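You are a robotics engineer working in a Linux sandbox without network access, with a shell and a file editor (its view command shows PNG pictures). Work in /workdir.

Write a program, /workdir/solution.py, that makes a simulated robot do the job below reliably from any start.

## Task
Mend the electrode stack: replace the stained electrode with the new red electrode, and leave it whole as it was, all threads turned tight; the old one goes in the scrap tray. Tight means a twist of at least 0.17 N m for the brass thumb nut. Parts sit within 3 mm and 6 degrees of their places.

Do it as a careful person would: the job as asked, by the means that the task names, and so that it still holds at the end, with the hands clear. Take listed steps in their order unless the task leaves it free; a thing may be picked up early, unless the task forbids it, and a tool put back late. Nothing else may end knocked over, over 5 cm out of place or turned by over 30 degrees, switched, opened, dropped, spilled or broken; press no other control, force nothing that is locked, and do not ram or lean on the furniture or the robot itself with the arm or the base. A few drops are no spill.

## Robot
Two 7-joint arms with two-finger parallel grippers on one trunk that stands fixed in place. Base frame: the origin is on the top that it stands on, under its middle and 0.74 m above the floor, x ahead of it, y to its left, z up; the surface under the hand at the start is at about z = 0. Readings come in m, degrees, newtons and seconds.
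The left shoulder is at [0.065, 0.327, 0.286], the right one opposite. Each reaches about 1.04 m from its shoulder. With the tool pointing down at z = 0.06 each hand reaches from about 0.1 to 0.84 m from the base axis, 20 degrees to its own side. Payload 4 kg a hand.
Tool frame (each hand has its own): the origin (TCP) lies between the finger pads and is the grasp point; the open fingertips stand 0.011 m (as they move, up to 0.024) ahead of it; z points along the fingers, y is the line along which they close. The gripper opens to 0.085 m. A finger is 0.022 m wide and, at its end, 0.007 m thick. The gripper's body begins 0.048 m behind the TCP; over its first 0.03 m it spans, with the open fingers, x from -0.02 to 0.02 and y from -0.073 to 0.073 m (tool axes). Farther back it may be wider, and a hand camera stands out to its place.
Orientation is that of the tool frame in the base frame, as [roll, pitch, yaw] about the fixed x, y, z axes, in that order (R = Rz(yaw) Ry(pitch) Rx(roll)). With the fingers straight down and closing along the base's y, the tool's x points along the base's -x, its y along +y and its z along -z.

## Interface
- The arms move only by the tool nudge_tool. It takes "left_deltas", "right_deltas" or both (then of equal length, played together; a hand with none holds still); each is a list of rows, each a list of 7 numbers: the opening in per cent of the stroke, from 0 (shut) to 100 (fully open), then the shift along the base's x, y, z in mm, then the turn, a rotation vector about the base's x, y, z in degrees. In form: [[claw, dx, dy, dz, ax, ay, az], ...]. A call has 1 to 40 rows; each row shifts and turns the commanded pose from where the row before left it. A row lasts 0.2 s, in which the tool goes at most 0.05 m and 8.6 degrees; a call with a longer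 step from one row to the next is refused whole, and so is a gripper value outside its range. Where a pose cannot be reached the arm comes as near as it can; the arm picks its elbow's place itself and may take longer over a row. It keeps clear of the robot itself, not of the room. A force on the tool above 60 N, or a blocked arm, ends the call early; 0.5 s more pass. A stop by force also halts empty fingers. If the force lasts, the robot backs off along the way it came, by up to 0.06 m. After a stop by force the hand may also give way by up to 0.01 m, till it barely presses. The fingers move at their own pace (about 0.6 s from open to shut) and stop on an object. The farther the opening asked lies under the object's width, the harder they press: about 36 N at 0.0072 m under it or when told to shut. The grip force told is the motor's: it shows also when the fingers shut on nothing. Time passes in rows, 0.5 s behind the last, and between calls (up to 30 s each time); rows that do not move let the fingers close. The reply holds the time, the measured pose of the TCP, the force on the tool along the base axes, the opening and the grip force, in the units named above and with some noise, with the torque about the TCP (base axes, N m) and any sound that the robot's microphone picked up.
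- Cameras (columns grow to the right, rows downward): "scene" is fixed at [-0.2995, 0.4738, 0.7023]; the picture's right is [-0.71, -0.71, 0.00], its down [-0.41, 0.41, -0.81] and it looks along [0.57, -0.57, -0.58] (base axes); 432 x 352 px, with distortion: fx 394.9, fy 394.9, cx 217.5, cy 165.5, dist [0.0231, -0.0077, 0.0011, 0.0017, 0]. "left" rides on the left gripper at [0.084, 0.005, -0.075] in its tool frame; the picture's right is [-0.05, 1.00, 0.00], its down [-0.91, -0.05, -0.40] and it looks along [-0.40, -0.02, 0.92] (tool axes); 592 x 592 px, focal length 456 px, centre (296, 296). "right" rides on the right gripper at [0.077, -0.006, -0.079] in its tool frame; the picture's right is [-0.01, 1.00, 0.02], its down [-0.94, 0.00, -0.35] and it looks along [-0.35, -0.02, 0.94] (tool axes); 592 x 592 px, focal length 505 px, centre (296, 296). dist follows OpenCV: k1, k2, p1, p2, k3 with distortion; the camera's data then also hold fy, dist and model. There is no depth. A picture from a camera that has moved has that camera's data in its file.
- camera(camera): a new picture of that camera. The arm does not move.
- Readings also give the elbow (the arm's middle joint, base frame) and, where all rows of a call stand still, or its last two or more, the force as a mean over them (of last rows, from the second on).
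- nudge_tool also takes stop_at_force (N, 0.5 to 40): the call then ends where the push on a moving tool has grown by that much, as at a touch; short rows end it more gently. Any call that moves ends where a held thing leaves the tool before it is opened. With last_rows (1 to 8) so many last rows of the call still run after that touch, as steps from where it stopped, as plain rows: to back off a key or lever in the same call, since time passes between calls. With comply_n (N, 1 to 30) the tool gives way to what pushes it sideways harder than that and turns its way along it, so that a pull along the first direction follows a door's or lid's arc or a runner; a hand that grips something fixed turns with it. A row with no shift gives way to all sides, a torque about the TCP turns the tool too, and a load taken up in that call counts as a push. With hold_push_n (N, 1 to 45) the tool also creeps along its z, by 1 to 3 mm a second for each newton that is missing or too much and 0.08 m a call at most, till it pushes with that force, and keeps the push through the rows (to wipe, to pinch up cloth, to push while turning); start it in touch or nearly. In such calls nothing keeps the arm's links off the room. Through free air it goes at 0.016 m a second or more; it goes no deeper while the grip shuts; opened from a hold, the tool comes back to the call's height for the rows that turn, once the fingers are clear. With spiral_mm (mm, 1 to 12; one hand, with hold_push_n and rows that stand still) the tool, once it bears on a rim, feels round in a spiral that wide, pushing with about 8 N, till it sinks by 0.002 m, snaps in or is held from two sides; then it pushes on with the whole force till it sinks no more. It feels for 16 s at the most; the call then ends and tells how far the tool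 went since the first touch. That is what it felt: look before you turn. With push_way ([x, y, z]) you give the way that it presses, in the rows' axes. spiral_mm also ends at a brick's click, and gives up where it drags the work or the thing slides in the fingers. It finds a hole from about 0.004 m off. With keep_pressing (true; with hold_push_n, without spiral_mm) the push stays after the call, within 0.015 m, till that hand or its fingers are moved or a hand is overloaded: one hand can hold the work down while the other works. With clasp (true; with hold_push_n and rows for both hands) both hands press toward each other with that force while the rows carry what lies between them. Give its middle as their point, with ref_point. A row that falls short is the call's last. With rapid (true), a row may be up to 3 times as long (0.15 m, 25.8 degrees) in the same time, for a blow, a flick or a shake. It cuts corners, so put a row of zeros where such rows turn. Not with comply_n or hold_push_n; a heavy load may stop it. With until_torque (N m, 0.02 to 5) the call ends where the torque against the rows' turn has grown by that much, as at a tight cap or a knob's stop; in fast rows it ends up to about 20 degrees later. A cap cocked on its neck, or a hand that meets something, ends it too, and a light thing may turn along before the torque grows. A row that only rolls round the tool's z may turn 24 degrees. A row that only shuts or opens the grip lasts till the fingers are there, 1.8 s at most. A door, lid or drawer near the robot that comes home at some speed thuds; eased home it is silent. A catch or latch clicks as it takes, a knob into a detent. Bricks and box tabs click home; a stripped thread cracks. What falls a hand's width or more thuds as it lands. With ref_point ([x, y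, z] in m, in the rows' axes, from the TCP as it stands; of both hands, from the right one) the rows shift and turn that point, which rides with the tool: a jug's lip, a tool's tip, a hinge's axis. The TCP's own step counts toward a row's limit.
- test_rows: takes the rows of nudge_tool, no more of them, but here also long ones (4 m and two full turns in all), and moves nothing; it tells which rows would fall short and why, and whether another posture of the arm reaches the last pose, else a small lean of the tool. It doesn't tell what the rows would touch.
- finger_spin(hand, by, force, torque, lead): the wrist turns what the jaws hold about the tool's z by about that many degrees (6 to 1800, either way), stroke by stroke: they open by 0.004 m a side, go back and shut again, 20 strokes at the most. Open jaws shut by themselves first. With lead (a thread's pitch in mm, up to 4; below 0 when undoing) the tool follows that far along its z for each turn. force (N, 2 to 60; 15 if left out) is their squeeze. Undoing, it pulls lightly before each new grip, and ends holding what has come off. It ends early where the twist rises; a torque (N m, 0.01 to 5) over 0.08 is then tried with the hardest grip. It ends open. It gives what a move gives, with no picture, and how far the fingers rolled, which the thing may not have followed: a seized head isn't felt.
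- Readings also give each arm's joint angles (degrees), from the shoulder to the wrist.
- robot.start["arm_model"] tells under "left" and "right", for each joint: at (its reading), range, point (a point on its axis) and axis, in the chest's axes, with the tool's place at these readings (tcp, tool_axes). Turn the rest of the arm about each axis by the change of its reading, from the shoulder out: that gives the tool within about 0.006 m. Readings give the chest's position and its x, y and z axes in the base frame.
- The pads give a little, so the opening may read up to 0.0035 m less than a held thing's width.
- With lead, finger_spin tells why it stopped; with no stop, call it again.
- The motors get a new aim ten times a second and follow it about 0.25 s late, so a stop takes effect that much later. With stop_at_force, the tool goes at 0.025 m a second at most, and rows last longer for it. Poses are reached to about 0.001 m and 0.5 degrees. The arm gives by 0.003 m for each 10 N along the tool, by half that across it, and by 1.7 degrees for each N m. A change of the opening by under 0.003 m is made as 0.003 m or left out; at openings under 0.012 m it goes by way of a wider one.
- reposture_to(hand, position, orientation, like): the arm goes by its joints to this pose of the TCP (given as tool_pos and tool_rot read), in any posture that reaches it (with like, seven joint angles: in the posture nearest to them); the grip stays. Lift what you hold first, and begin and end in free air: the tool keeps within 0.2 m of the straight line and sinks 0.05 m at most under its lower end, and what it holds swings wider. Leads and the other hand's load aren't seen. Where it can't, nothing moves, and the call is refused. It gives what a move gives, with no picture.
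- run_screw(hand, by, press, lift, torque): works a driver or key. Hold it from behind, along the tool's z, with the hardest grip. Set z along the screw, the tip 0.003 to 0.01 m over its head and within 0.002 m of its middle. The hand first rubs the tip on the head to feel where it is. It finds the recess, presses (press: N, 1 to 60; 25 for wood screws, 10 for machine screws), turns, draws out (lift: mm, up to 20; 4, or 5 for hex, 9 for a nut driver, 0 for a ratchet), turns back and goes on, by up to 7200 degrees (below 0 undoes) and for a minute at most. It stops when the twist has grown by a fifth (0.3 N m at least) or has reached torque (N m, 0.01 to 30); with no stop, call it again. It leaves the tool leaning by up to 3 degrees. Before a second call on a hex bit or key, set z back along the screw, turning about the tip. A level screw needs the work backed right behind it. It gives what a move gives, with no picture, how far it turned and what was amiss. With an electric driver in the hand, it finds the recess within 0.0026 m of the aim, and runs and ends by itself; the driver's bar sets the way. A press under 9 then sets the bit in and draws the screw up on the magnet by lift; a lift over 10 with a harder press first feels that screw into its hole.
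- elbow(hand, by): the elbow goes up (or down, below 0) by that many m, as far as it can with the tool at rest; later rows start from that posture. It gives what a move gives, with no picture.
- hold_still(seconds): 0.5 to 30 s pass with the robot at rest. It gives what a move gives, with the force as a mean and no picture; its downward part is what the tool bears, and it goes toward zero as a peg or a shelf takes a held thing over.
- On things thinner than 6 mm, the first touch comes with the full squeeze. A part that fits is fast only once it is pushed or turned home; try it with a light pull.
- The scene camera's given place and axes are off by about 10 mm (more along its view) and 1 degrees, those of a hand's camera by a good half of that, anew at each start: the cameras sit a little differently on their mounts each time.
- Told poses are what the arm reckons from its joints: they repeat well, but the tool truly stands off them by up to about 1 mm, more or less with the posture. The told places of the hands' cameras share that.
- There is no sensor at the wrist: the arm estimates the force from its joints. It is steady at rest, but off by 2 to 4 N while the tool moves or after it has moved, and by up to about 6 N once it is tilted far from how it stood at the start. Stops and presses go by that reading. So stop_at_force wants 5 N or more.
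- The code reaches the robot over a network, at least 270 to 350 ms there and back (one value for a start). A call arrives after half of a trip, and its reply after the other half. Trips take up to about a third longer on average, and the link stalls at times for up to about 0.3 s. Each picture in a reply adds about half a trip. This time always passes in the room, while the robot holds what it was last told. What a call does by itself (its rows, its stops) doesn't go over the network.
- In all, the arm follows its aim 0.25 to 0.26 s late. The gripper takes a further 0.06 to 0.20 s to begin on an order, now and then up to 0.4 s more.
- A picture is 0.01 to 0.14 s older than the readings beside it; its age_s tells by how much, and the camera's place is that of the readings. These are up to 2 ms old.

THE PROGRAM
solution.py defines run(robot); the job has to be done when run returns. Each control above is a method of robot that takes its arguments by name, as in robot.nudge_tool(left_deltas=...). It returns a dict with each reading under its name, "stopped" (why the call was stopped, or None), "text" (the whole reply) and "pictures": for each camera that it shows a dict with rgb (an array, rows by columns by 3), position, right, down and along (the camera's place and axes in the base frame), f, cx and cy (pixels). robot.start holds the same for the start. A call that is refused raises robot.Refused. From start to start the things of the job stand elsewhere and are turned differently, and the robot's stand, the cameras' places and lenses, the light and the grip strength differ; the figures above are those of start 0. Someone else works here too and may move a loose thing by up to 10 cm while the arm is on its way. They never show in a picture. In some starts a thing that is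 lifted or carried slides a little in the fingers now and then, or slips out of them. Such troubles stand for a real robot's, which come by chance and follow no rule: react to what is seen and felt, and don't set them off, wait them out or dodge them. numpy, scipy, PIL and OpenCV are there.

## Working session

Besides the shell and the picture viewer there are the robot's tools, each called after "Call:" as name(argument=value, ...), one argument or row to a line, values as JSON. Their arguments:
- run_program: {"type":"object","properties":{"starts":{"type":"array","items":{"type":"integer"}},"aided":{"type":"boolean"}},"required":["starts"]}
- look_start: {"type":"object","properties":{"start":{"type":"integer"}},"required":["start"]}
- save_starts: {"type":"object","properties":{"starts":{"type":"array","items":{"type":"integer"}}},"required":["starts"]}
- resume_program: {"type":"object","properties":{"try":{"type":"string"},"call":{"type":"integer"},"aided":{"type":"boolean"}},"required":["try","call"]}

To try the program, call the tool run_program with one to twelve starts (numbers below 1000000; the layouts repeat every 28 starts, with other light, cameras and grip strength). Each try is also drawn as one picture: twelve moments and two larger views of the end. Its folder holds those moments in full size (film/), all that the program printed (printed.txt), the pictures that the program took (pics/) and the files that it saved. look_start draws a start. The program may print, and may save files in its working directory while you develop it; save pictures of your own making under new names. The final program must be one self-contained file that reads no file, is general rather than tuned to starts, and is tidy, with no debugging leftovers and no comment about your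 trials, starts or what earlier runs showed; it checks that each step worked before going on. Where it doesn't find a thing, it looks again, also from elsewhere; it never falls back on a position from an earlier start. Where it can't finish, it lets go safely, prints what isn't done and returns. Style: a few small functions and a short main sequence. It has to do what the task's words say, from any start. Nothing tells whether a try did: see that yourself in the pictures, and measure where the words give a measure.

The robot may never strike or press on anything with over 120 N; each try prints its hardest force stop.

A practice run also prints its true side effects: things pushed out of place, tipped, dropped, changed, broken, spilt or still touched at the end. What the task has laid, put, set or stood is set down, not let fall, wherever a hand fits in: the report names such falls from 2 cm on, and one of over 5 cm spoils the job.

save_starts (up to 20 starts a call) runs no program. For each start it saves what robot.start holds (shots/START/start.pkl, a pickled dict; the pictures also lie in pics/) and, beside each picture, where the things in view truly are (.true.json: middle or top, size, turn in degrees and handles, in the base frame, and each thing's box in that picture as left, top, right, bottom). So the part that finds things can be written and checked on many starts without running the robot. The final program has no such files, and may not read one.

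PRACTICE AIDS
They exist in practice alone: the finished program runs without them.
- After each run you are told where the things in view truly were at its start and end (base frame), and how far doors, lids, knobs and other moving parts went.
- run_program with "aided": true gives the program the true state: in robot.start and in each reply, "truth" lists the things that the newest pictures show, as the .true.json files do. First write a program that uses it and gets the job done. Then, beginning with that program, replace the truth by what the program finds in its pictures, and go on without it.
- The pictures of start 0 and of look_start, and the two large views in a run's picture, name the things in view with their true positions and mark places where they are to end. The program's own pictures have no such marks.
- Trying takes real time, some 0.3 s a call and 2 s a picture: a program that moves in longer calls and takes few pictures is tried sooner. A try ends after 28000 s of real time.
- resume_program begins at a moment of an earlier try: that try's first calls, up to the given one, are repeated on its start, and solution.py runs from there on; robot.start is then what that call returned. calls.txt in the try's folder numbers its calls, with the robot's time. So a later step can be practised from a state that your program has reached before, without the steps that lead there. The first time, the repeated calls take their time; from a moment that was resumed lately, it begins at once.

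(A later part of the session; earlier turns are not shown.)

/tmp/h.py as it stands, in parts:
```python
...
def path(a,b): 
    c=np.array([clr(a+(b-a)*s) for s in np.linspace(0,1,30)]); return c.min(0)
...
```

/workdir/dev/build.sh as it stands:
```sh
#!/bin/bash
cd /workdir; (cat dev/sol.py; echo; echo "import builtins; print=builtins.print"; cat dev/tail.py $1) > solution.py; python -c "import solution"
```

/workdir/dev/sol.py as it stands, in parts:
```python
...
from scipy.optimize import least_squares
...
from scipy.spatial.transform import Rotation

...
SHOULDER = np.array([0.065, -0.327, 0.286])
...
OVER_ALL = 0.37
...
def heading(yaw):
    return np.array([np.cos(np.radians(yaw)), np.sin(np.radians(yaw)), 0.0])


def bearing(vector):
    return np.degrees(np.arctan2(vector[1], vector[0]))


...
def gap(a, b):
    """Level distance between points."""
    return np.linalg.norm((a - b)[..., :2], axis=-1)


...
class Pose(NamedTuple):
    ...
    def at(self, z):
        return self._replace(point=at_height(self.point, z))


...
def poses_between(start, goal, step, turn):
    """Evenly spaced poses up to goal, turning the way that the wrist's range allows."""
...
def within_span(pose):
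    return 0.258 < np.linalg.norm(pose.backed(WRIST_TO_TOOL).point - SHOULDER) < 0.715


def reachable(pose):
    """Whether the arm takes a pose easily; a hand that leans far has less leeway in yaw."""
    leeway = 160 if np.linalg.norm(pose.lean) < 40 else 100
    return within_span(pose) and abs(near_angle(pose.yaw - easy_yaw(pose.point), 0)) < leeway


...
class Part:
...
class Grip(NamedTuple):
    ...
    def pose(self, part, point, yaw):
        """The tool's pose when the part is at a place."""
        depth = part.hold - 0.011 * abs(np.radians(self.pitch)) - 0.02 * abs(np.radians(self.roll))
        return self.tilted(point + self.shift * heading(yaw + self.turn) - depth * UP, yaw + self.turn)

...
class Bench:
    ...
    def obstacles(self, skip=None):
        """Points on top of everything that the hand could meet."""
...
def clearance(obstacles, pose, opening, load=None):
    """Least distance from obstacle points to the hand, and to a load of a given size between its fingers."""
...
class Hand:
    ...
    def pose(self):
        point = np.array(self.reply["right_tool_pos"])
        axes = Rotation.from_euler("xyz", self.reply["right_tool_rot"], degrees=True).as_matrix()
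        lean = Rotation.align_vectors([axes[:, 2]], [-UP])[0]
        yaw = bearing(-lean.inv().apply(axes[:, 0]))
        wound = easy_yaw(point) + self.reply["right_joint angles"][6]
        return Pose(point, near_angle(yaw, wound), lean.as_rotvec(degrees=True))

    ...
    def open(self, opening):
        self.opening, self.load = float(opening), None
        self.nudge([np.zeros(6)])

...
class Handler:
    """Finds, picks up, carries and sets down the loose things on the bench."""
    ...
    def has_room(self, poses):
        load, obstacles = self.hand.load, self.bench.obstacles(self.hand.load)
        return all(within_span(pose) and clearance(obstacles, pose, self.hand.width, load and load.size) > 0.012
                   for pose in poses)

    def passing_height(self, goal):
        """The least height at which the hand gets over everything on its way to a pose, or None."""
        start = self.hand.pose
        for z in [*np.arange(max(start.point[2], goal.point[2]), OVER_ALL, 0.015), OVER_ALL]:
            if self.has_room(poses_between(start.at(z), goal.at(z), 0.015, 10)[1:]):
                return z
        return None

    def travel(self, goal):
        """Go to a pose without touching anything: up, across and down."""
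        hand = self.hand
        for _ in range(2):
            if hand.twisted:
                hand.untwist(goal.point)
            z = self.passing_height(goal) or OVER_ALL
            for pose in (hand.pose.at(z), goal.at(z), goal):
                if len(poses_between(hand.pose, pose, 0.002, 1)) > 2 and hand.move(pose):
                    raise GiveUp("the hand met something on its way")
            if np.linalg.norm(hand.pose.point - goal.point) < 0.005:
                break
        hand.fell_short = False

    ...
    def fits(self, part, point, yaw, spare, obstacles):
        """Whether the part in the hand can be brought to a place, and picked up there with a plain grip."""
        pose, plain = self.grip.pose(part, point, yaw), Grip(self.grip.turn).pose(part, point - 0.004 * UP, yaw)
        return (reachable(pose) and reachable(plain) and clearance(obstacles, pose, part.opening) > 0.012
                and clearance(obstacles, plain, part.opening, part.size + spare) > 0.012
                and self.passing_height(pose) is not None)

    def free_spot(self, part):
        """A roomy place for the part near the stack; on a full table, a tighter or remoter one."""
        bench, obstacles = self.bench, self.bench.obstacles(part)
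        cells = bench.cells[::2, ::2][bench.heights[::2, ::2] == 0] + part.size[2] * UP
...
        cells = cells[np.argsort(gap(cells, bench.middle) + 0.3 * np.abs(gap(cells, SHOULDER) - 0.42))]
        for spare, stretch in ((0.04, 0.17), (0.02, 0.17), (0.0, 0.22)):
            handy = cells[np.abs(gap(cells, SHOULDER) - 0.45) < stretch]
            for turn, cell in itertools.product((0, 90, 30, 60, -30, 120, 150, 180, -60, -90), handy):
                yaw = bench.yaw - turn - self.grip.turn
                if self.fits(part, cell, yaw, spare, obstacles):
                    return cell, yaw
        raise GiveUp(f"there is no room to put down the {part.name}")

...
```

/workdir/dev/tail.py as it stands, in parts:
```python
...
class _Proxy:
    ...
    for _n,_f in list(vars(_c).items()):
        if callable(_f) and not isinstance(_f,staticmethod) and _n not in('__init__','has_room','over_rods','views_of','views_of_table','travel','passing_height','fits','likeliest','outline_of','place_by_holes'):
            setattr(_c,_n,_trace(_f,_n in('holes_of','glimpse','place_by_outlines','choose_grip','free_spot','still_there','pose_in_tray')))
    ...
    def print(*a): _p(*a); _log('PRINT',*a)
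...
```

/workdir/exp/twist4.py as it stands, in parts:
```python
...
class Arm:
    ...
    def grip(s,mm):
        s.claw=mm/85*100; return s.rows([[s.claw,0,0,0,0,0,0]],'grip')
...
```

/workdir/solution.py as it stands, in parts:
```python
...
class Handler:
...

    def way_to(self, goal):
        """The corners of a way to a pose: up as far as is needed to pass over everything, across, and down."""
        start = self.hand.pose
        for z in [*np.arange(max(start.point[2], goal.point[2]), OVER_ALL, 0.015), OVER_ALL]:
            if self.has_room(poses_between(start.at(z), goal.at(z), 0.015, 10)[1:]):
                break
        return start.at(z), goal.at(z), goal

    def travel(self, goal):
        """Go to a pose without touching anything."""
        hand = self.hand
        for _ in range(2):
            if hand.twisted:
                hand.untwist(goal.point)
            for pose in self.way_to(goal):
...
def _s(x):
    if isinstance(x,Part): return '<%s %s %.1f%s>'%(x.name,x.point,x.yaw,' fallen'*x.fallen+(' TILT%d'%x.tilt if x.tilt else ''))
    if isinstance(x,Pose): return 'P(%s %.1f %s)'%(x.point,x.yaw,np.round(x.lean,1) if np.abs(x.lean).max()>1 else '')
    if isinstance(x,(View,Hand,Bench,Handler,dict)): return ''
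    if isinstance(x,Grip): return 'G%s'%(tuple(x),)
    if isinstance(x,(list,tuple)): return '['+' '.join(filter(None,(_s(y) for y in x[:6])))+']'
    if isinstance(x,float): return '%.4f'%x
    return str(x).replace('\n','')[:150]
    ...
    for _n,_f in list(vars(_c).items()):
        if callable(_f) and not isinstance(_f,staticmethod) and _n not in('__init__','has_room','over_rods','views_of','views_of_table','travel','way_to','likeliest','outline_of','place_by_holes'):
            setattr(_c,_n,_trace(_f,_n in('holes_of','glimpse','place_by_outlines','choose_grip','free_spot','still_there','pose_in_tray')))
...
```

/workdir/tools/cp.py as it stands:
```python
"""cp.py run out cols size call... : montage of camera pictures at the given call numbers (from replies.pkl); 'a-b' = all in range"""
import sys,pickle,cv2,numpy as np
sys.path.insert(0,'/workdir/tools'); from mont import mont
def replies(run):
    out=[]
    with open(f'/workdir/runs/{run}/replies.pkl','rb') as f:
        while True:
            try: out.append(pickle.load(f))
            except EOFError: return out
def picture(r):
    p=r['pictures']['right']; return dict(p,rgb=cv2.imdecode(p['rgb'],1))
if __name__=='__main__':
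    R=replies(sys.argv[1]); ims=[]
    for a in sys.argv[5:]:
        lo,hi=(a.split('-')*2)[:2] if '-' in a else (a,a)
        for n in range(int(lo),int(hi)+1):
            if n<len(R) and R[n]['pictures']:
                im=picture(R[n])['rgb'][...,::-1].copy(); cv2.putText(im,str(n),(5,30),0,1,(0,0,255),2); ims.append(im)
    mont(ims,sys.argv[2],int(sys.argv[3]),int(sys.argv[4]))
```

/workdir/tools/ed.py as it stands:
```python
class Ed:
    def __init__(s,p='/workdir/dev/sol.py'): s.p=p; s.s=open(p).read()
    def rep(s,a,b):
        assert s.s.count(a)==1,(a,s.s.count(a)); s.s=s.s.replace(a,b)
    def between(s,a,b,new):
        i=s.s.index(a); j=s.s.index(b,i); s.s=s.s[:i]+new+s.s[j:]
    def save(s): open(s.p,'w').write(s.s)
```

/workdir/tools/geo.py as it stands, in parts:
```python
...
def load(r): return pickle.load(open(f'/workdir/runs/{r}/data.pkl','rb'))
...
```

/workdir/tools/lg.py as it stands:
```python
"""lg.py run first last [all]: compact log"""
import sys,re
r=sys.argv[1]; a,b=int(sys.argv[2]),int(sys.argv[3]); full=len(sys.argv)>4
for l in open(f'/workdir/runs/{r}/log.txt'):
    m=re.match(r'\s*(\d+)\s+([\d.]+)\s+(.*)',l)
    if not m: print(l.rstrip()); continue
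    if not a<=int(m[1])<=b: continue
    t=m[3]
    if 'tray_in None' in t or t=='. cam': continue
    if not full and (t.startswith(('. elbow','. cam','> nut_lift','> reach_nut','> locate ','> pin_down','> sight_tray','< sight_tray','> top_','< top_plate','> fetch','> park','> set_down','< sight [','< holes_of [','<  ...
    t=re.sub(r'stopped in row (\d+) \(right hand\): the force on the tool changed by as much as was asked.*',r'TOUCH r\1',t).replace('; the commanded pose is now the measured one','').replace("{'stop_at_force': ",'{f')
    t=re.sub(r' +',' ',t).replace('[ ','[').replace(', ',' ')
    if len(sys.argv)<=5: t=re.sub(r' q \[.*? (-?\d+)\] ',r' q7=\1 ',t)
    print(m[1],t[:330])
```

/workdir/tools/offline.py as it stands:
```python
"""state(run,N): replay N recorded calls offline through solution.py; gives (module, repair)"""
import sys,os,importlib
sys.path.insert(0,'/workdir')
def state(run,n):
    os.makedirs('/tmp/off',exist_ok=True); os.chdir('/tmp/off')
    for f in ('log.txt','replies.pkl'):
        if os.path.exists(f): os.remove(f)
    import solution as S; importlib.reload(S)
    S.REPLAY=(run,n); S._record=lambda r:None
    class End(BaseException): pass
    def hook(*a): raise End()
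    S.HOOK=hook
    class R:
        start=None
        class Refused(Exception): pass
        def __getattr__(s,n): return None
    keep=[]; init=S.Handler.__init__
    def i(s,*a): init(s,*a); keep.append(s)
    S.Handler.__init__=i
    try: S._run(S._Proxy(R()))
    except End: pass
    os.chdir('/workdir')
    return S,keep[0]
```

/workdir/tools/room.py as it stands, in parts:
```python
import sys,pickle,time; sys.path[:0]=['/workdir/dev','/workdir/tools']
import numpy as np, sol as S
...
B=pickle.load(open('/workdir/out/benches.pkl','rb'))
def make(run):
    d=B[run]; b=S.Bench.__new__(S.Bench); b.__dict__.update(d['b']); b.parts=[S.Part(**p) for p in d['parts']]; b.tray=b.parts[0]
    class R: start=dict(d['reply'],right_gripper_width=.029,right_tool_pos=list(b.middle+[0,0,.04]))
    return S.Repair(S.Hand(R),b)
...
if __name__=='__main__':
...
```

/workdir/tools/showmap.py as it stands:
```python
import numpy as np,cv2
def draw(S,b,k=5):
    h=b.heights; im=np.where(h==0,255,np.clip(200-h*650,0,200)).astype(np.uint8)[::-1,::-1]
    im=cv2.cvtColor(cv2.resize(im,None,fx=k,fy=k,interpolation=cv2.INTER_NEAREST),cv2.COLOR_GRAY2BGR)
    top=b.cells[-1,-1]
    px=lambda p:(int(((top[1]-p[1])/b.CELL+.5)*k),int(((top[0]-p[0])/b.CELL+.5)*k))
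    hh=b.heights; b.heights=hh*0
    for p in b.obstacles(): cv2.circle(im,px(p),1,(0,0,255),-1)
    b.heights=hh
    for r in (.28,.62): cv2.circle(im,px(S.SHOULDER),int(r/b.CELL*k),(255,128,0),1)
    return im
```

```bash
cd /workdir && python - <<'E'
import sys; sys.path.insert(0,'/workdir/tools')
from ed import Ed
e=Ed()
e.rep('''        cells = cells[np.argsort(gap(cells, bench.middle)''','''        cells = cells[(cells[:, 0] > 0.08) & (KDTree(obstacles[:, :2]).query(cells[:, :2])[0] > 0.033)]
        cells = cells[np.argsort(gap(cells, bench.middle)''')
e.rep("cells[(cells[:, 0] > 0.08) & (np.abs(gap(cells, SHOULDER) - 0.45) < stretch)]","cells[np.abs(gap(cells, SHOULDER) - 0.45) < stretch]")
e.rep("from scipy.spatial.transform","from scipy.spatial import KDTree\nfrom scipy.spatial.transform")
e.save()
t=open('tools/room.py').read().split("    with Pool(4)")[0]+'''    runs={B[k]['lay']:k for k in sorted(B)}
    with Pool(2) as P:
        for x in P.imap(one,[runs[l] for l in (map(int,sys.argv[1:]) if sys.argv[1:] else sorted(runs))]): print(x,flush=True)
'''
open('tools/room.py','w').write(t)
E
OMP_NUM_THREADS=1 timeout 300 python tools/room.py
```

```text
041_start56  0 0.42 0.36 0.40 0.36 0.30 0.60 | 0.61 0.62 0.59 more 5  3s
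049_start113  1 0.36 0.34 0.43 0.40 0.47 0.51 | 0.30 0.59 0.30 more 5  4s
041_start58  2 0.38 0.51 0.31 0.46 0.61 0.31 | 0.59 0.62 0.59 more 4  5s
041_start59  3 0.33 0.50 0.40 0.56 0.28 0.51 | 0.46 0.29 0.28 more 5  2s
041_start60  4 0.40 0.51 0.50 0.28 0.60 0.61 | NONE NONE 0.66 more 4  10s
041_start61  5 0.42 0.28 0.48 0.41 0.32 0.42 | 0.31 0.53 0.31 more 5  1s
041_start62  6 0.40 0.47 0.40 0.42 0.56 0.60 | 0.28 0.58 0.28 more 5  1s
041_start63  7 0.30 0.35 0.43 0.36 0.40 0.60 | 0.32 0.57 0.32 more 5  1s
041_start64  8 0.38 0.32 0.46 0.38 0.31 0.28 | 0.42 0.42 0.36 more 5  8s
041_start65  9 0.42 0.50 0.44 0.59 0.28 0.59 | 0.26 0.26 0.66 more 3  9s
044_start66 10 0.38 0.43 0.33 0.43 0.58 0.37 | 0.59 0.62 0.59 more 5  5s
044_start67 11 0.40 0.47 0.46 0.29 0.31 0.42 | 0.57 0.58 0.58 more 3  5s
049_start124 12 0.41 0.35 0.40 0.40 0.56 0.44 | 0.61 0.62 0.61 more 5  6s
049_start125 13 0.37 0.43 0.35 0.42 0.44 0.49 | 0.29 0.58 0.55 more 5  5s
049_start126 14 0.44 0.38 0.30 0.39 0.29 0.28 | 0.30 0.28 0.29 more 4  4s
049_start127 15 0.43 0.40 0.52 0.51 0.58 0.61 | 0.64 0.64 0.62 more 2  7s
049_start128 16 0.43 0.54 0.52 0.30 0.33 0.38 | 0.55 0.57 0.59 more 5  4s
049_start129 17 0.40 0.48 0.44 0.28 0.57 0.61 | 0.26 0.62 0.62 more 3  9s
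049_start130 18 0.37 0.56 0.46 0.54 0.60 0.33 | 0.64 0.64 0.64 more 3  11s
049_start131 19 0.43 0.31 0.51 0.54 0.44 0.31 | 0.60 0.61 0.62 more 4  5s
049_start132 20 0.42 0.37 0.42 0.51 0.40 0.33 | 0.37 0.39 0.61 more 5  2s
045_start77 21 0.41 0.47 0.42 0.35 0.57 0.46 | 0.55 0.55 0.55 more 5  7s
045_start78 22 0.38 0.40 0.55 0.31 0.58 0.44 | 0.55 0.59 0.59 more 5  2s
045_start79 23 0.43 0.42 0.30 0.49 0.41 0.55 | 0.44 0.59 0.44 more 5  1s
045_start80 24 0.35 0.42 0.32 0.57 0.56 0.28 | 0.48 0.48 0.48 more 5  4s
```

```bash
cd /workdir && python - <<'E'
import sys; sys.path.insert(0,'/workdir/tools')
from ed import Ed
e=Ed()
e.rep('''        return (reachable(pose) and reachable(plain) and clearance(obstacles, pose, part.opening) > 0.012
                and clearance(obstacles, plain, part.opening, part.size + spare) > 0.012
''','''        margin = 0.012 if spare else 0.005
        return (reachable(pose) and reachable(plain) and clearance(obstacles, pose, part.opening) > margin
                and clearance(obstacles, plain, part.opening, part.size + spare) > 0.012
''')
e.rep("((0.04, 0.17), (0.02, 0.17), (0.0, 0.22))","((0.04, 0.17), (0.02, 0.17), (0.01, 0.2), (0.0, 0.23))")
e.save()
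E
OMP_NUM_THREADS=1 timeout 300 python tools/room.py 4 15 9 17; python - <<'E'
import sys; sys.path[:0]=['/workdir/tools']
from room import *
from showmap import draw
import cv2
ims=[]
for run in('041_start60','041_start65'):
    r=make(run); b=r.bench
    for c,s in [('brass',S.NUT)]*2+[('grey',S.CLAMP_BAR)]+[('blue',S.ELECTRODE)]*3:
        p=S.Part('x',c,s*b.unit); r.hand.load=p; p.point,p.yaw=r.free_spot(p); b.parts.append(p)
    ims.append(draw(S,b)[150:620,50:620])
cv2.imwrite('/workdir/out/map.png',np.hstack(ims))
E
```

```text
041_start60  4 0.40 0.51 0.50 0.28 0.60 0.61 | 0.63 0.63 0.46 more 4  12s
049_start127 15 0.43 0.40 0.52 0.51 0.58 0.61 | 0.64 0.64 0.62 more 2  8s
041_start65  9 0.42 0.50 0.44 0.59 0.28 0.59 | 0.26 0.26 0.28 more 3  9s
049_start129 17 0.40 0.48 0.44 0.28 0.57 0.61 | 0.26 0.64 0.64 more 3  11s
```

View /workdir/out/map.png

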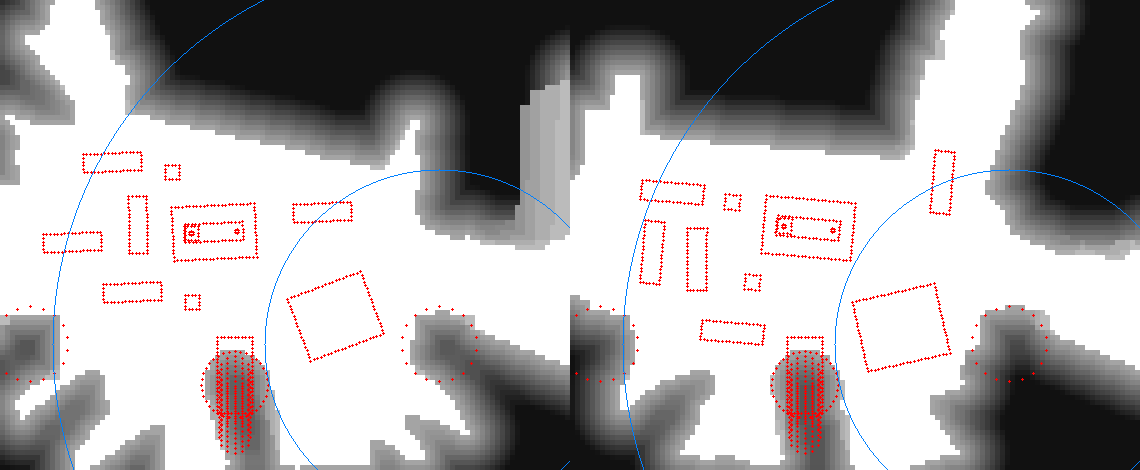

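```bash
cd /workdir && dev/build.sh && python - <<'E'
import sys; sys.path.insert(0,'/workdir/tools')
from offline import state
S,r=state('049_start127',217)
E
grep -E "free_spot|choose_grip|is_in_tray" /tmp/off/log.txt | cut -c1-120; tail -3 /tmp/off/log.txt | cut -c1-150; grep "< is_in_tray" runs/049_start127/log.txt; cat > exp/r127.py <<'E'
REPLAY=('049_start127',217)
E
dev/build.sh exp/r127.py
```

```text
the thumb nut slipped out of the fingers
the clamp bar slipped out of the fingers
 68  301.9   < free_spot [[0.228  0.068  0.0093] -94.6540]
111  527.8   < free_spot [[0.148  0.068  0.0093] -94.6540]
136  575.3   < free_spot [[0.212  0.164  0.0063] -94.6540]
151  605.0   < free_spot [[0.292  0.196  0.0102] -94.6540]
166  637.6   < free_spot [[0.1    0.18   0.0102] -214.6540]
181  675.7   < free_spot [[0.372  0.196  0.0102] -94.6540]
209  742.3  > is_in_tray <stained electrode [ 0.0591 -0.1742  0.0102] 119.1>
217  755.3  < is_in_tray True
217  755.3   > pick <red electrode [0.0522 0.1231 0.0102] -43.9>
217  755.3    > locate <red electrode [0.0522 0.1231 0.0102] -43.9>
217  755.3     > pin_down <red electrode [0.0522 0.1231 0.0102] -43.9>
217  755.3  < is_in_tray True
```

Call:
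resume_program(
  try="runs/049_start127",
  call=217,
)

```text
start 127: the program ran to its end; ended at 800 s after 17 calls; force stops 0; side effects: none; picture: runs/050_start127/film.png
truly, at the start (base frame, m): white electrode middle [0.234, -0.054, 0.018], turned -95.0 degrees; green electrode middle [0.234, -0.054, 0.036], turned -95.0 degrees; red electrode middle [0.053, 0.123, 0.002], turned 136.0 degrees; yellow electrode middle [0.234, -0.054, 0.07], turned -95.0 degrees; purple electrode middle [0.234, -0.054, 0.087], turned -95.0 degrees; blue electrode middle [0.234, -0.054, 0.103], turned -95.0 degrees; clamp bar middle [0.234, -0.054, 0.118], turned -95.0 degrees; brass thumb nut middle [0.237, -0.014, 0.132], turned -95.0 degrees; brass thumb nut middle [0.23, -0.094, 0.134], turned 169.0 degrees; stained electrode middle [0.234, -0.054, 0.053], turned -95.0 degrees; leaflet middle [0.439, -0.094, 0.127], turned -81.0 degrees; spares case middle [0.339, -0.529, 0.021], turned -110.0 degrees
truly, at the end (base frame, m): white electrode middle [0.234, -0.054, 0.018], turned -95.0 degrees; green electrode middle [0.234, -0.054, 0.036], turned -95.0 degrees; red electrode middle [0.049, 0.086, 0.002], turned 137.0 degrees; yellow electrode middle [0.373, 0.196, 0.002], turned -95.0 degrees; purple electrode middle [0.101, 0.18, 0.002], turned 145.0 degrees; blue electrode middle [0.294, 0.196, 0.002], turned -95.0 degrees; clamp bar middle [0.213, 0.164, 0.0], turned -95.0 degrees; brass thumb nut middle [0.228, 0.066, 0.002], turned 167.0 degrees; brass thumb nut middle [0.149, 0.068, 0.002], turned 134.0 degrees; stained electrode middle [0.065, -0.171, 0.007], turned 125.0 degrees; scrap tray inside top [0.059, -0.173, -0.002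], turned -81.0 degrees; scrap tray middle [0.059, -0.173, 0.007], turned -81.0 degrees
the thumb nut slipped out of the fingers
the clamp bar slipped out of the fingers
Stopped: there is no room to put down the red electrode. Not done: stack rebuilt with the red electrode; both nuts tight.
calls 234 sim 799.8 cpu 12
```

```bash
cd /workdir && python tools/lg.py 050_start127 218 234 all | cut -c1-200; dev/build.sh; python - <<'E'
import sys; sys.path.insert(0,'/workdir/tools')
from offline import state
import numpy as np
S,r=state('050_start127',230)
h=r.hand; print(h.pose,r.grip)
ob=r.bench.obstacles(h.load)
for z in np.arange(.06,.38,.03): print(round(z,2),round(S.clearance(ob,h.pose.at(z),h.width,h.load.size),4),S.within_span(h.pose.at(z)))
r.passing_height=lambda p:1
x=r.free_spot(h.load); print(x)
g=r.grip.pose(h.load,*x)
for z in np.arange(.06,.38,.03):
    P=S.poses_between(h.pose.at(z),g.at(z),.015,10)[1:]
    print(round(z,2),np.round([1000*S.clearance(ob,p,h.width,h.load.size) for p in P]).astype(int),all(map(S.within_span,P)))
E
```

```text
218 . nudge 8 [0.1053 0.1474 0.28 ] [-179.9 0.4 85.4] F [-1.5 -2.3 0.2] w 0.0435 q7=4 e0.67
219 . nudge 2 [0.1049 0.1485 0.2209] [180.0 -0.1 85.3] F [-0.2 -1.2 -1.5] w 0.0435 q7=5 e0.66
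220 < holes_of [[0.0329 0.0998 0.0102] [0.091 0.0448 0.0102]]
221 . nudge 3 [0.0044 0.1558 0.2204] [179.9 -0.1 85.3] F [-1.1 -2.3 -0.2] w 0.0435 q7=-8 e0.66
222 < holes_of [[0.033 0.1002 0.0102] [0.0911 0.0451 0.0102]]
222 < pin_down True <red electrode [0.062 0.0726 0.0104] -43.4>
222 < choose_grip G(0 -24 0 -0.028 0.008)
223 . nudge 1 [0.0044 0.1564 0.2207] [180.0 -0.1 85.3] F [-0.8 -1.9 0.0] w 0.0397 q7=-8 e0.66
224 . nudge 10 [0.0212 0.11 0.2209] [179.8 24.1 136.6] F [-0.4 -1.8 -1.2] w 0.0397 q7=29 e0.62
225 . nudge 5 [0.0221 0.1112 0.0624] [179.8 24.1 136.4] F [-1.5 -0.8 -1.4] w 0.0397 q7=22 e0.56
225 > reach_round <red electrode [0.062 0.0726 0.0104] -43.4> P([0.0348 0.0982 0.0222] -43.4 [-16.5 -17.4 0. ])
226 < still_there True
227 . nudge 12 {f6} [0.0358 0.0978 0.0224] [-179.6 24.0 136.6] F [0.9 -1.3 -1.4] w 0.0397 q7=22 e0.55
228 < still_there True
228 < reach_round True
229 . nudge 1 [0.0355 0.0981 0.0229] [-179.6 23.9 136.6] F [0.9 -1.3 -1.0] w 0.0317 q7=22 e0.55
230 . nudge 3 [0.021 0.1107 0.0617] [-179.7 23.9 137.1] F [-1.5 -0.4 -1.9] w 0.0317 q7=23 e0.56
230 < pick True
230 > park <red electrode [0.062 0.0726 0.0104] -43.4>
230 ! free_spot GiveUp('there is no room to put down the red electrode')
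230 ! park GiveUp('there is no room to put down the red electrode')
230 ! fetch GiveUp('there is no room to put down the red electrode')
230 ! install GiveUp('there is no room to put down the red electrode')
230 PRINT Stopped: there is no room to put down the red electrode. Not done: stack rebuilt with the red electrode; both nuts tight.
230 > stand_clear
230 > park <red electrode [0.062 0.0726 0.0104] -43.4>
230 ! free_spot GiveUp('there is no room to put down the red electrode')
230 ! park GiveUp('there is no room to put down the red electrode')
231 . nudge 18 {f6} [0.0214 0.1114 0.0229] [-179.7 23.9 137.1] F [-0.6 -1.7 -1.7] w 0.0317 q7=21 e0.54 TOUCH r13
232 . nudge 30 {f6} [0.0219 0.1111 0.0229] [-179.7 23.8 137.1] F [-0.4 -1.6 -2.4] w 0.0317 q7=21 e0.54 TOUCH r5
233 . nudge 1 [0.0219 0.1111 0.0228] [-179.7 23.9 137.1] F [-0.4 -1.5 -2.9] w 0.0435 q7=21 e0.54
234 . nudge 16 [0.0211 0.1102 0.3309] [-179.8 23.7 137.1] F [-0.6 -2.0 -3.7] w 0.0435 q7=32 e0.64
234 PRINT calls 234 sim 799.8 cpu 12
the thumb nut slipped out of the fingers
the clamp bar slipped out of the fingers
Stopped: there is no room to put down the red electrode. Not done: stack rebuilt with the red electrode; both nuts tight.
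Pose(point=array([0.021 , 0.1107, 0.0617]), yaw=np.float64(-42.96349353017854), lean=array([-16.4953, -17.2974,   0.    ])) Grip(turn=0, pitch=-24, roll=0.0, shift=-0.028, slack=0.008)
0.06 0.0107 True
0.09 0.0229 True
0.12 0.032 True
0.15 0.0382 True
0.18 0.0403 True
0.21 0.0422 True
0.24 0.0385 True
0.27 0.038 True
0.3 0.0415 True
0.33 0.0443 True
0.36 0.0429 True
(array([0.212 , 0.292 , 0.0102]), np.float64(-214.65399011632218))
0.06 [ 16  21  15   3 -16 -27 -27 -27 -15   9  13  19  19  19  18  18  18  20  23  20  14  10] True
0.09 [ 27  28  14   2 -17 -28 -27 -26 -14  10  14  21  25  28  32  44  44  44  45  40  35  33] True
0.12 [ 37  28  14   0 -16 -27 -28 -27 -12  11  14  21  26  29  33  45  48  46  51  57  55  47] True
0.15 [ 40  29  16   1 -14 -26 -27 -28 -10  12  15  20  24  26  31  43  46  44  49  55  61  58] True
0.18 [ 43  28  16   3 -16 -27 -27 -27  -8  14  15  21  24  27  31  42  47  44  48  54  60  66] True
0.21 [ 42  28  17   2 -17 -28 -26 -26  -6  15  16  21  25  28  32  44  49  47  50  56  61  66] True
0.24 [ 42  29  22   0 -16 -24 -26 -24  -4  16  17  21  26  29  33  45  48  46  51  57  63  68] True
0.27 [ 42  30  24   1 -14 -21 -27 -21  -2  17  17  20  24  26  31  43  46  44  49  55  61  67] True
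0.3 [ 43  31  24   3 -15 -23 -27 -18   0  19  18  21  24  27  31  42  47  44  48  54  60  66] True
0.33 [ 44  36  25   2 -14 -23 -25 -15   2  20  19  21  25  28  32  44  49  47  50  56  61  66] True
0.36 [ 45  40  24   0 -12 -20 -22 -13   3  22  20  21  26  29  33  45  48  46  51  57  63  68] True
```

```bash
cd /workdir && cp dev/sol.py /tmp/sol_new.py && cp runs/049_start127/solution.py solution.py && cat > /tmp/fb.py <<'E'
import sys,os,glob; sys.path[:0]=['/workdir/tools','/workdir']
import numpy as np, importlib
import solution as S
from offline import state
np.set_printoptions(precision=3,suppress=True)
rl=importlib.reload
def reload(m):
    rl(m); w=m.Handler.way_to
    def way_to(s,goal):
        r=w(s,goal); P=m.poses_between(r[0],r[1],.015,10)[1:]
        if not s.has_room(P):
            ob=s.bench.obstacles(s.hand.load)
            print(' ',m._state['n'],m._s(s.hand.pose),m._s(goal),'min %.3f'%min(m.clearance(ob,p,s.hand.width) for p in P),all(map(m.within_span,P)))
        return r
    m.Handler.way_to=way_to
importlib.reload=reload
for d in sorted(glob.glob('/workdir/runs/049_*')):
    print(d[-12:],flush=True); n=int(open(d+'/log.txt').readlines()[-1].split()[0]); state(os.path.basename(d),n)
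E
timeout 400 python /tmp/fb.py
```

```text
049_start113
049_start124
049_start125
the yellow electrode slipped out of the fingers
049_start126
049_start127
the thumb nut slipped out of the fingers
the clamp bar slipped out of the fingers
Stopped: there is no room to put down the red electrode. Not done: stack rebuilt with the red electrode; both nuts tight.
049_start128
the clamp bar slipped out of the fingers
049_start129
049_start130
049_start131
049_start132
```

```bash
cd /workdir && python - <<'E'
import sys; sys.path.insert(0,'/workdir/tools')
from ed import Ed
e=Ed()
e.between('    def passing_height(self, goal):','    def travel(self','''    def way_to(self, goal):
        """The corners of the lowest free way to a pose, straight or else with a turn over the stack; or None."""
        start, middle = self.hand.pose, self.bench.middle
        heights = [*np.arange(max(start.point[2], goal.point[2]), OVER_ALL, 0.015), OVER_ALL]
        for detour, z in itertools.product(([], [pose._replace(point=middle) for pose in (start, goal)]), heights):
            corners = [pose.at(z) for pose in (start, *detour, goal)]
            poses = corners[:1]
            for corner in corners[1:]:
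                poses += poses_between(poses[-1], corner, 0.015, 10)[1:]
            if self.has_room(poses[1:]):
                return [*corners, goal]
        return None

''')
e.rep('''            z = self.passing_height(goal) or OVER_ALL
            for pose in (hand.pose.at(z), goal.at(z), goal):
''','''            for pose in self.way_to(goal) or [hand.pose.at(OVER_ALL), goal.at(OVER_ALL), goal]:
''')
e.rep("self.passing_height(pose) is not None","self.way_to(pose) is not None")
e.save()
t=open('/workdir/dev/tail.py').read().replace("'passing_height',","'way_to',"); open('/workdir/dev/tail.py','w').write(t)
E
dev/build.sh exp/r127.py
```

```text
(no output)
```

Call:
resume_program(
  try="runs/049_start127",
  call=217,
)

```text
start 127: the program ran to its end; ended at 908 s after 71 calls; force stops 0; side effects: none; picture: runs/051_start127/film.png
truly, at the start (base frame, m): white electrode middle [0.234, -0.054, 0.018], turned -95.0 degrees; green electrode middle [0.234, -0.054, 0.036], turned -95.0 degrees; red electrode middle [0.053, 0.123, 0.002], turned 136.0 degrees; yellow electrode middle [0.234, -0.054, 0.07], turned -95.0 degrees; purple electrode middle [0.234, -0.054, 0.087], turned -95.0 degrees; blue electrode middle [0.234, -0.054, 0.103], turned -95.0 degrees; clamp bar middle [0.234, -0.054, 0.118], turned -95.0 degrees; brass thumb nut middle [0.237, -0.014, 0.132], turned -95.0 degrees; brass thumb nut middle [0.23, -0.094, 0.134], turned 169.0 degrees; stained electrode middle [0.234, -0.054, 0.053], turned -95.0 degrees; leaflet middle [0.439, -0.094, 0.127], turned -81.0 degrees; spares case middle [0.339, -0.529, 0.021], turned -110.0 degrees
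truly, at the end (base frame, m): white electrode middle [0.234, -0.054, 0.018], turned -95.0 degrees; green electrode middle [0.234, -0.054, 0.036], turned -95.0 degrees; red electrode middle [0.212, 0.294, 0.002], turned -35.0 degrees; yellow electrode middle [0.373, 0.196, 0.002], turned -95.0 degrees; purple electrode middle [0.101, 0.18, 0.002], turned 145.0 degrees; blue electrode middle [0.294, 0.196, 0.002], turned -95.0 degrees; clamp bar middle [0.213, 0.164, 0.0], turned -95.0 degrees; brass thumb nut middle [0.228, 0.066, 0.002], turned 167.0 degrees; brass thumb nut middle [0.149, 0.068, 0.002], turned 134.0 degrees; stained electrode middle [0.065, -0.171, 0.007], turned 125.0 degrees; service case middle [0.437, 0.422, 0.029], turned -90.0 degrees
the thumb nut slipped out of the fingers
the clamp bar slipped out of the fingers
Stopped: the red electrode was not found. Not done: stack rebuilt with the red electrode; both nuts tight.
calls 288 sim 907.9 cpu 8
```

```bash
cd /workdir && python tools/lg.py 051_start127 230 288 all | cut -c1-170 | head -60; python tools/cp.py 051_start127 out/m.png 4 400 240-256
```

```text
230 . nudge 3 [0.0218 0.1109 0.0634] [-179.8 23.9 137.0] F [1.0 -1.8 -3.0] w 0.032 q7=23 e0.56
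230 < pick True
230 > park <red electrode [0.0621 0.0726 0.0103] -43.3>
230 < free_spot [[0.212 0.292 0.0102] -214.6540]
230 > set_down <red electrode [0.0621 0.0726 0.0103] -43.3> [0.212 0.292 0.0102] -214.6540
231 . nudge 4 [0.0222 0.1101 0.1973] [180.0 24.2 136.7] F [-0.2 -0.3 -1.8] w 0.0317 q7=27 e0.62
232 . nudge 8 [0.2335 -0.0533 0.1988] [-179.8 23.9 137.1] F [-1.5 -2.1 -0.9] w 0.0317 q7=48 e0.69
233 . nudge 28 [0.2328 -0.0532 0.1987] [-179.9 23.9 -34.7] F [-2.4 -1.4 -1.5] w 0.0317 q7=-47 e0.69
234 . nudge 10 [0.2433 0.2701 0.1999] [-179.9 24.0 -34.6] F [-1.5 -2.2 0.1] w 0.0317 q7=-80 e0.57
235 . nudge 4 [0.2432 0.271 0.0615] [-179.9 24.0 -34.6] F [-1.6 -2.6 -0.4] w 0.0317 q7=-70 e0.52
236 . nudge 26 {f6} [0.2432 0.2712 0.0223] [-179.9 24.0 -34.6] F [-1.0 -1.6 0.0] w 0.0317 q7=-68 e0.50 TOUCH r24
237 . nudge 13 {f6} [0.2433 0.2715 0.0223] [180.0 24.0 -34.6] F [-1.0 -1.6 0.0] w 0.0317 q7=-68 e0.50 TOUCH r6
238 . nudge 1 [0.2432 0.2714 0.0222] [180.0 24.0 -34.7] F [-1.0 -1.6 -0.6] w 0.0435 q7=-68 e0.50
239 . nudge 3 [0.2426 0.2705 0.0613] [180.0 24.0 -34.7] F [0.6 -1.5 -0.1] w 0.0435 q7=-70 e0.52
239 < set_down True
239 > pick <red electrode [0.212 0.292 0.0102] -214.7>
239 > locate <red electrode [0.212 0.292 0.0102] -214.7>
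239 > pin_down <red electrode [0.212 0.292 0.0102] -214.7>
240 . nudge 5 [0.2423 0.2704 0.2205] [-179.9 23.9 -34.7] F [-0.3 -2.1 -0.7] w 0.0435 q7=-81 e0.58
241 . nudge 7 [0.2371 0.2396 0.2199] [179.6 0.0 -4.4] F [-1.0 -1.0 -0.9] w 0.0435 q7=-67 e0.58
242 < holes_of [[0.2444 0.2709 0.0102] [0.1791 0.3168 0.0102]]
242 < place_by_outlines False
242 < pin_down False <red electrode [0.2117 0.2939 0.0102] 144.9>
243 . nudge 5 [0.2369 0.2392 0.3699] [179.7 0.0 -4.5] F [-0.5 -0.9 -1.7] w 0.0435 q7=-71 e0.58
244 . nudge 15 [0.3401 -0.2503 0.3695] [-179.8 -0.1 59.6] F [-1.5 -1.4 -2.0] w 0.0435 q7=41 e0.71
245 < holes_of None
245 < glimpse False
246 . nudge 7 [0.2603 -0.0195 0.3712] [179.8 0.4 90.0] F [-1.0 -1.5 -0.5] w 0.0435 q7=36 e0.70
247 < holes_of None
247 < glimpse False
248 . nudge 11 [0.3304 0.1002 0.3693] [179.9 -0.1 10.4] F [-0.2 -1.0 -0.2] w 0.0435 q7=-36 e0.65
249 < holes_of [[0.2445 0.2708 0.0102] [0.1792 0.3167 0.0102]]
249 < glimpse True
249 > pin_down <red electrode [0.2119 0.2938 0.0102] 144.9>
250 . nudge 5 [0.2366 0.242 0.3696] [179.9 -0.4 -4.8] F [0.2 0.1 -1.8] w 0.0435 q7=-70 e0.58
251 . nudge 5 [0.2369 0.2422 0.2209] [-179.8 0.2 -4.7] F [-1.6 -2.2 -0.6] w 0.0435 q7=-64 e0.58
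252 < holes_of [[0.2445 0.2711 0.0102] [0.1791 0.317 0.0102]]
252 < place_by_outlines False
252 < pin_down False <red electrode [0.2118 0.294 0.0102] 144.9>
253 . nudge 5 [0.2373 0.2419 0.3691] [-179.8 0.2 -4.7] F [-0.7 -1.4 -0.6] w 0.0435 q7=-70 e0.58
254 . nudge 11 [0.2696 0.2006 0.3704] [-180.0 0.3 80.0] F [0.6 -0.4 -2.9] w 0.0435 q7=17 e0.61
255 < holes_of [[0.2444 0.2712 0.0102] [0.1788 0.3171 0.0102]]
255 < glimpse True
255 > pin_down <red electrode [0.2116 0.2941 0.0102] 145.1>
256 . nudge 11 [0.2364 0.2423 0.3696] [179.9 -0.3 -4.5] F [-0.7 -1.7 -1.5] w 0.0435 q7=-70 e0.57
257 . nudge 5 [0.236 0.2417 0.2201] [-179.9 0.1 -4.5] F [-1.2 -1.9 -0.6] w 0.0435 q7=-63 e0.58
258 < holes_of [[0.2443 0.271 0.0102] [0.1789 0.3169 0.0102]]
258 < place_by_outlines False
258 < pin_down False <red electrode [0.2116 0.294 0.0102] 144.9>
259 . nudge 5 [0.2369 0.2418 0.3712] [-179.7 0.0 -4.5] F [-0.4 -1.6 -0.8] w 0.0435 q7=-70 e0.58
260 . nudge 20 [0.1805 0.1499 0.3693] [179.5 0.2 149.8] F [-0.7 -1.1 0.0] w 0.0435 q7=75 e0.67
261 < holes_of [[0.2438 0.2711 0.0102] [0.1785 0.3171 0.0102]]
261 < glimpse True
261 > pin_down <red electrode [0.2112 0.2941 0.0102] 144.9>
262 . nudge 20 [0.2367 0.2418 0.3678] [-179.7 0.2 -4.9] F [-0.8 -1.8 0.3] w 0.0435 q7=-70 e0.58
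263 . nudge 5 [0.2359 0.242 0.2209] [179.8 -0.1 -4.3] F [0.0 -1.6 -1.2] w 0.0435 q7=-63 e0.58
264 < holes_of [[0.2444 0.2711 0.0102] [0.179 0.317 0.0102]]
264 < place_by_outlines False
264 < pin_down False <red electrode [0.2117 0.2941 0.0102] 144.9>
265 . nudge 5 [0.2367 0.2412 0.3699] [179.8 -0.2 -4.3] F [-0.8 -0.4 -0.9] w 0.0435 q7=-70 e0.57
```

View /workdir/out/m.png

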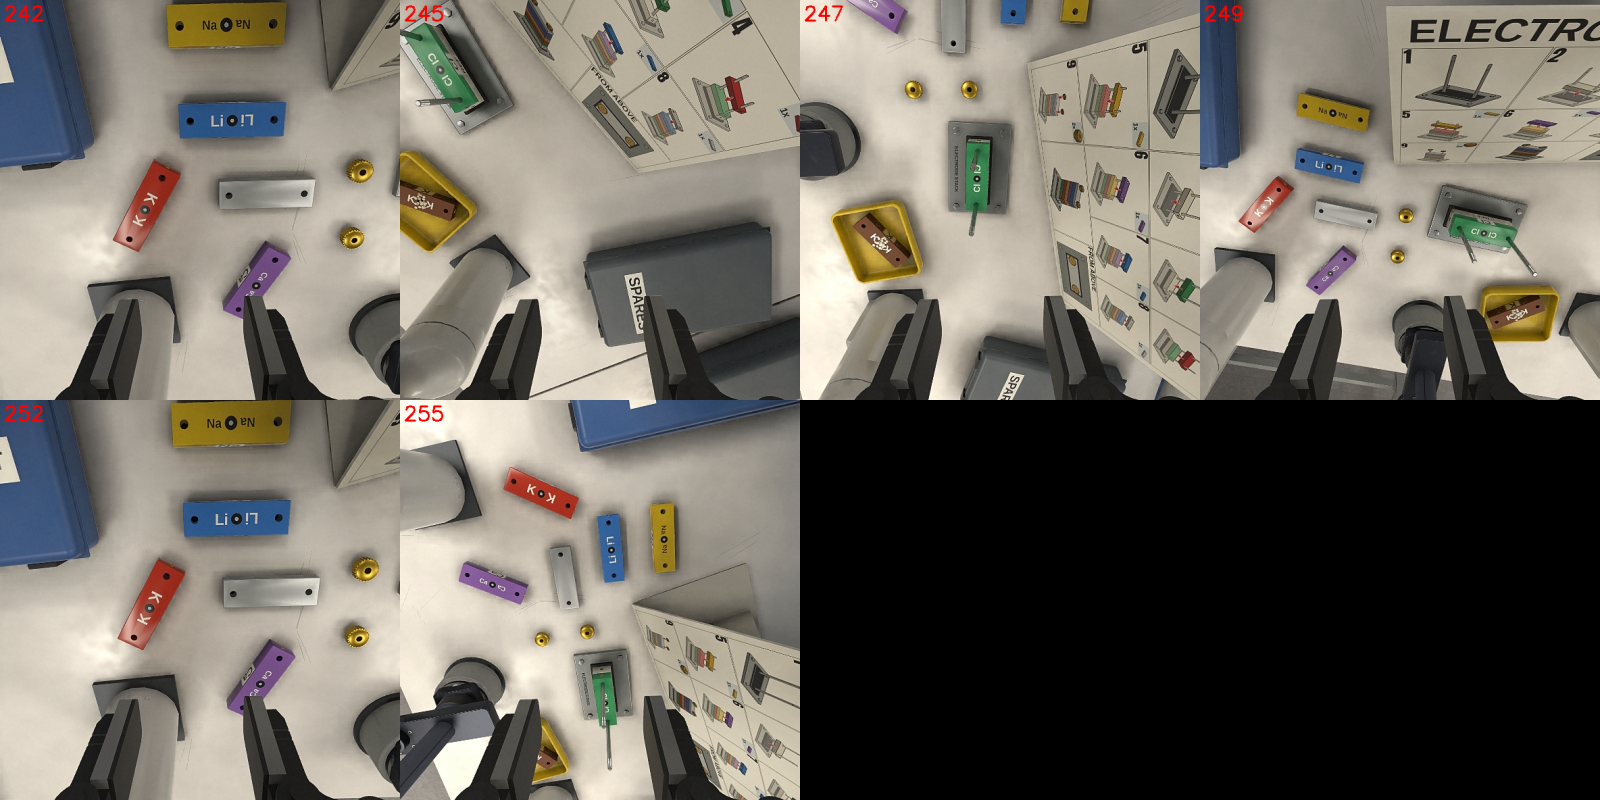

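```bash
cd /workdir && python - <<'E'
import sys; sys.path.insert(0,'/workdir/tools')
from ed import Ed
e=Ed()
e.rep('''        for turn, side in itertools.product((0, -90, 90, 180), (0.05, -0.05)):
            yaw = self.bench.yaw + turn
            for z in (height, 0.3, OVER_ALL):
                offset = side * heading(yaw + 90) - (0.36 * z - 0.05) * heading(yaw)
''','''        inward = heading(bearing(SHOULDER - point))
        for turn, side in itertools.product((0, -90, 90, 180), (0.05, -0.05)):
            yaw = self.bench.yaw + turn
            for nearer, z in itertools.product((0, 0.04, 0.08), (height, 0.3, OVER_ALL)):
                offset = side * heading(yaw + 90) - (0.36 * z - 0.05) * heading(yaw) + nearer * inward
''')
e.save()
E
dev/build.sh exp/r127.py
```

```text
(no output)
```

Call:
resume_program(
  try="runs/049_start127",
  call=217,
)

```text
start 127: the program ran to its end; ended at 1598 s after 280 calls; force stops 0; side effects: none; picture: runs/052_start127/film.png
truly, at the start (base frame, m): white electrode middle [0.234, -0.054, 0.018], turned -95.0 degrees; green electrode middle [0.234, -0.054, 0.036], turned -95.0 degrees; red electrode middle [0.053, 0.123, 0.002], turned 136.0 degrees; yellow electrode middle [0.234, -0.054, 0.07], turned -95.0 degrees; purple electrode middle [0.234, -0.054, 0.087], turned -95.0 degrees; blue electrode middle [0.234, -0.054, 0.103], turned -95.0 degrees; clamp bar middle [0.234, -0.054, 0.118], turned -95.0 degrees; brass thumb nut middle [0.237, -0.014, 0.132], turned -95.0 degrees; brass thumb nut middle [0.23, -0.094, 0.134], turned 169.0 degrees; stained electrode middle [0.234, -0.054, 0.053], turned -95.0 degrees; leaflet middle [0.439, -0.094, 0.127], turned -81.0 degrees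; spares case middle [0.339, -0.529, 0.021], turned -110.0 degrees
truly, at the end (base frame, m): white electrode middle [0.234, -0.054, 0.018], turned -95.0 degrees; green electrode middle [0.234, -0.054, 0.035], turned -95.0 degrees; red electrode middle [0.234, -0.054, 0.052], turned -95.0 degrees; yellow electrode middle [0.234, -0.054, 0.069], turned -95.0 degrees; purple electrode middle [0.234, -0.054, 0.086], turned -95.0 degrees; blue electrode middle [0.234, -0.054, 0.103], turned -94.0 degrees; clamp bar middle [0.233, -0.055, 0.117], turned -95.0 degrees; brass thumb nut middle [0.237, -0.014, 0.132], turned 70.0 degrees; brass thumb nut middle [0.23, -0.094, 0.131], turned -3.0 degrees; stained electrode middle [0.065, -0.171, 0.007], turned 125.0 degrees; scrap tray inside top [0.059, -0.173, -0.002], turned -81.0 degrees; leaflet middle [0.439, -0.094, 0.127], turned -81.0 degrees; scrap tray middle [0.059, -0.173, 0.007], turned -81.0 degrees
the thumb nut slipped out of the fingers
the clamp bar slipped out of the fingers
calls 497 sim 1597.3 cpu 10
```

```bash
cd /workdir && cp dev/sol.py dev/sol_v7.py && dev/build.sh && awk 'length>120' dev/sol.py
```

```text
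(no output)
```

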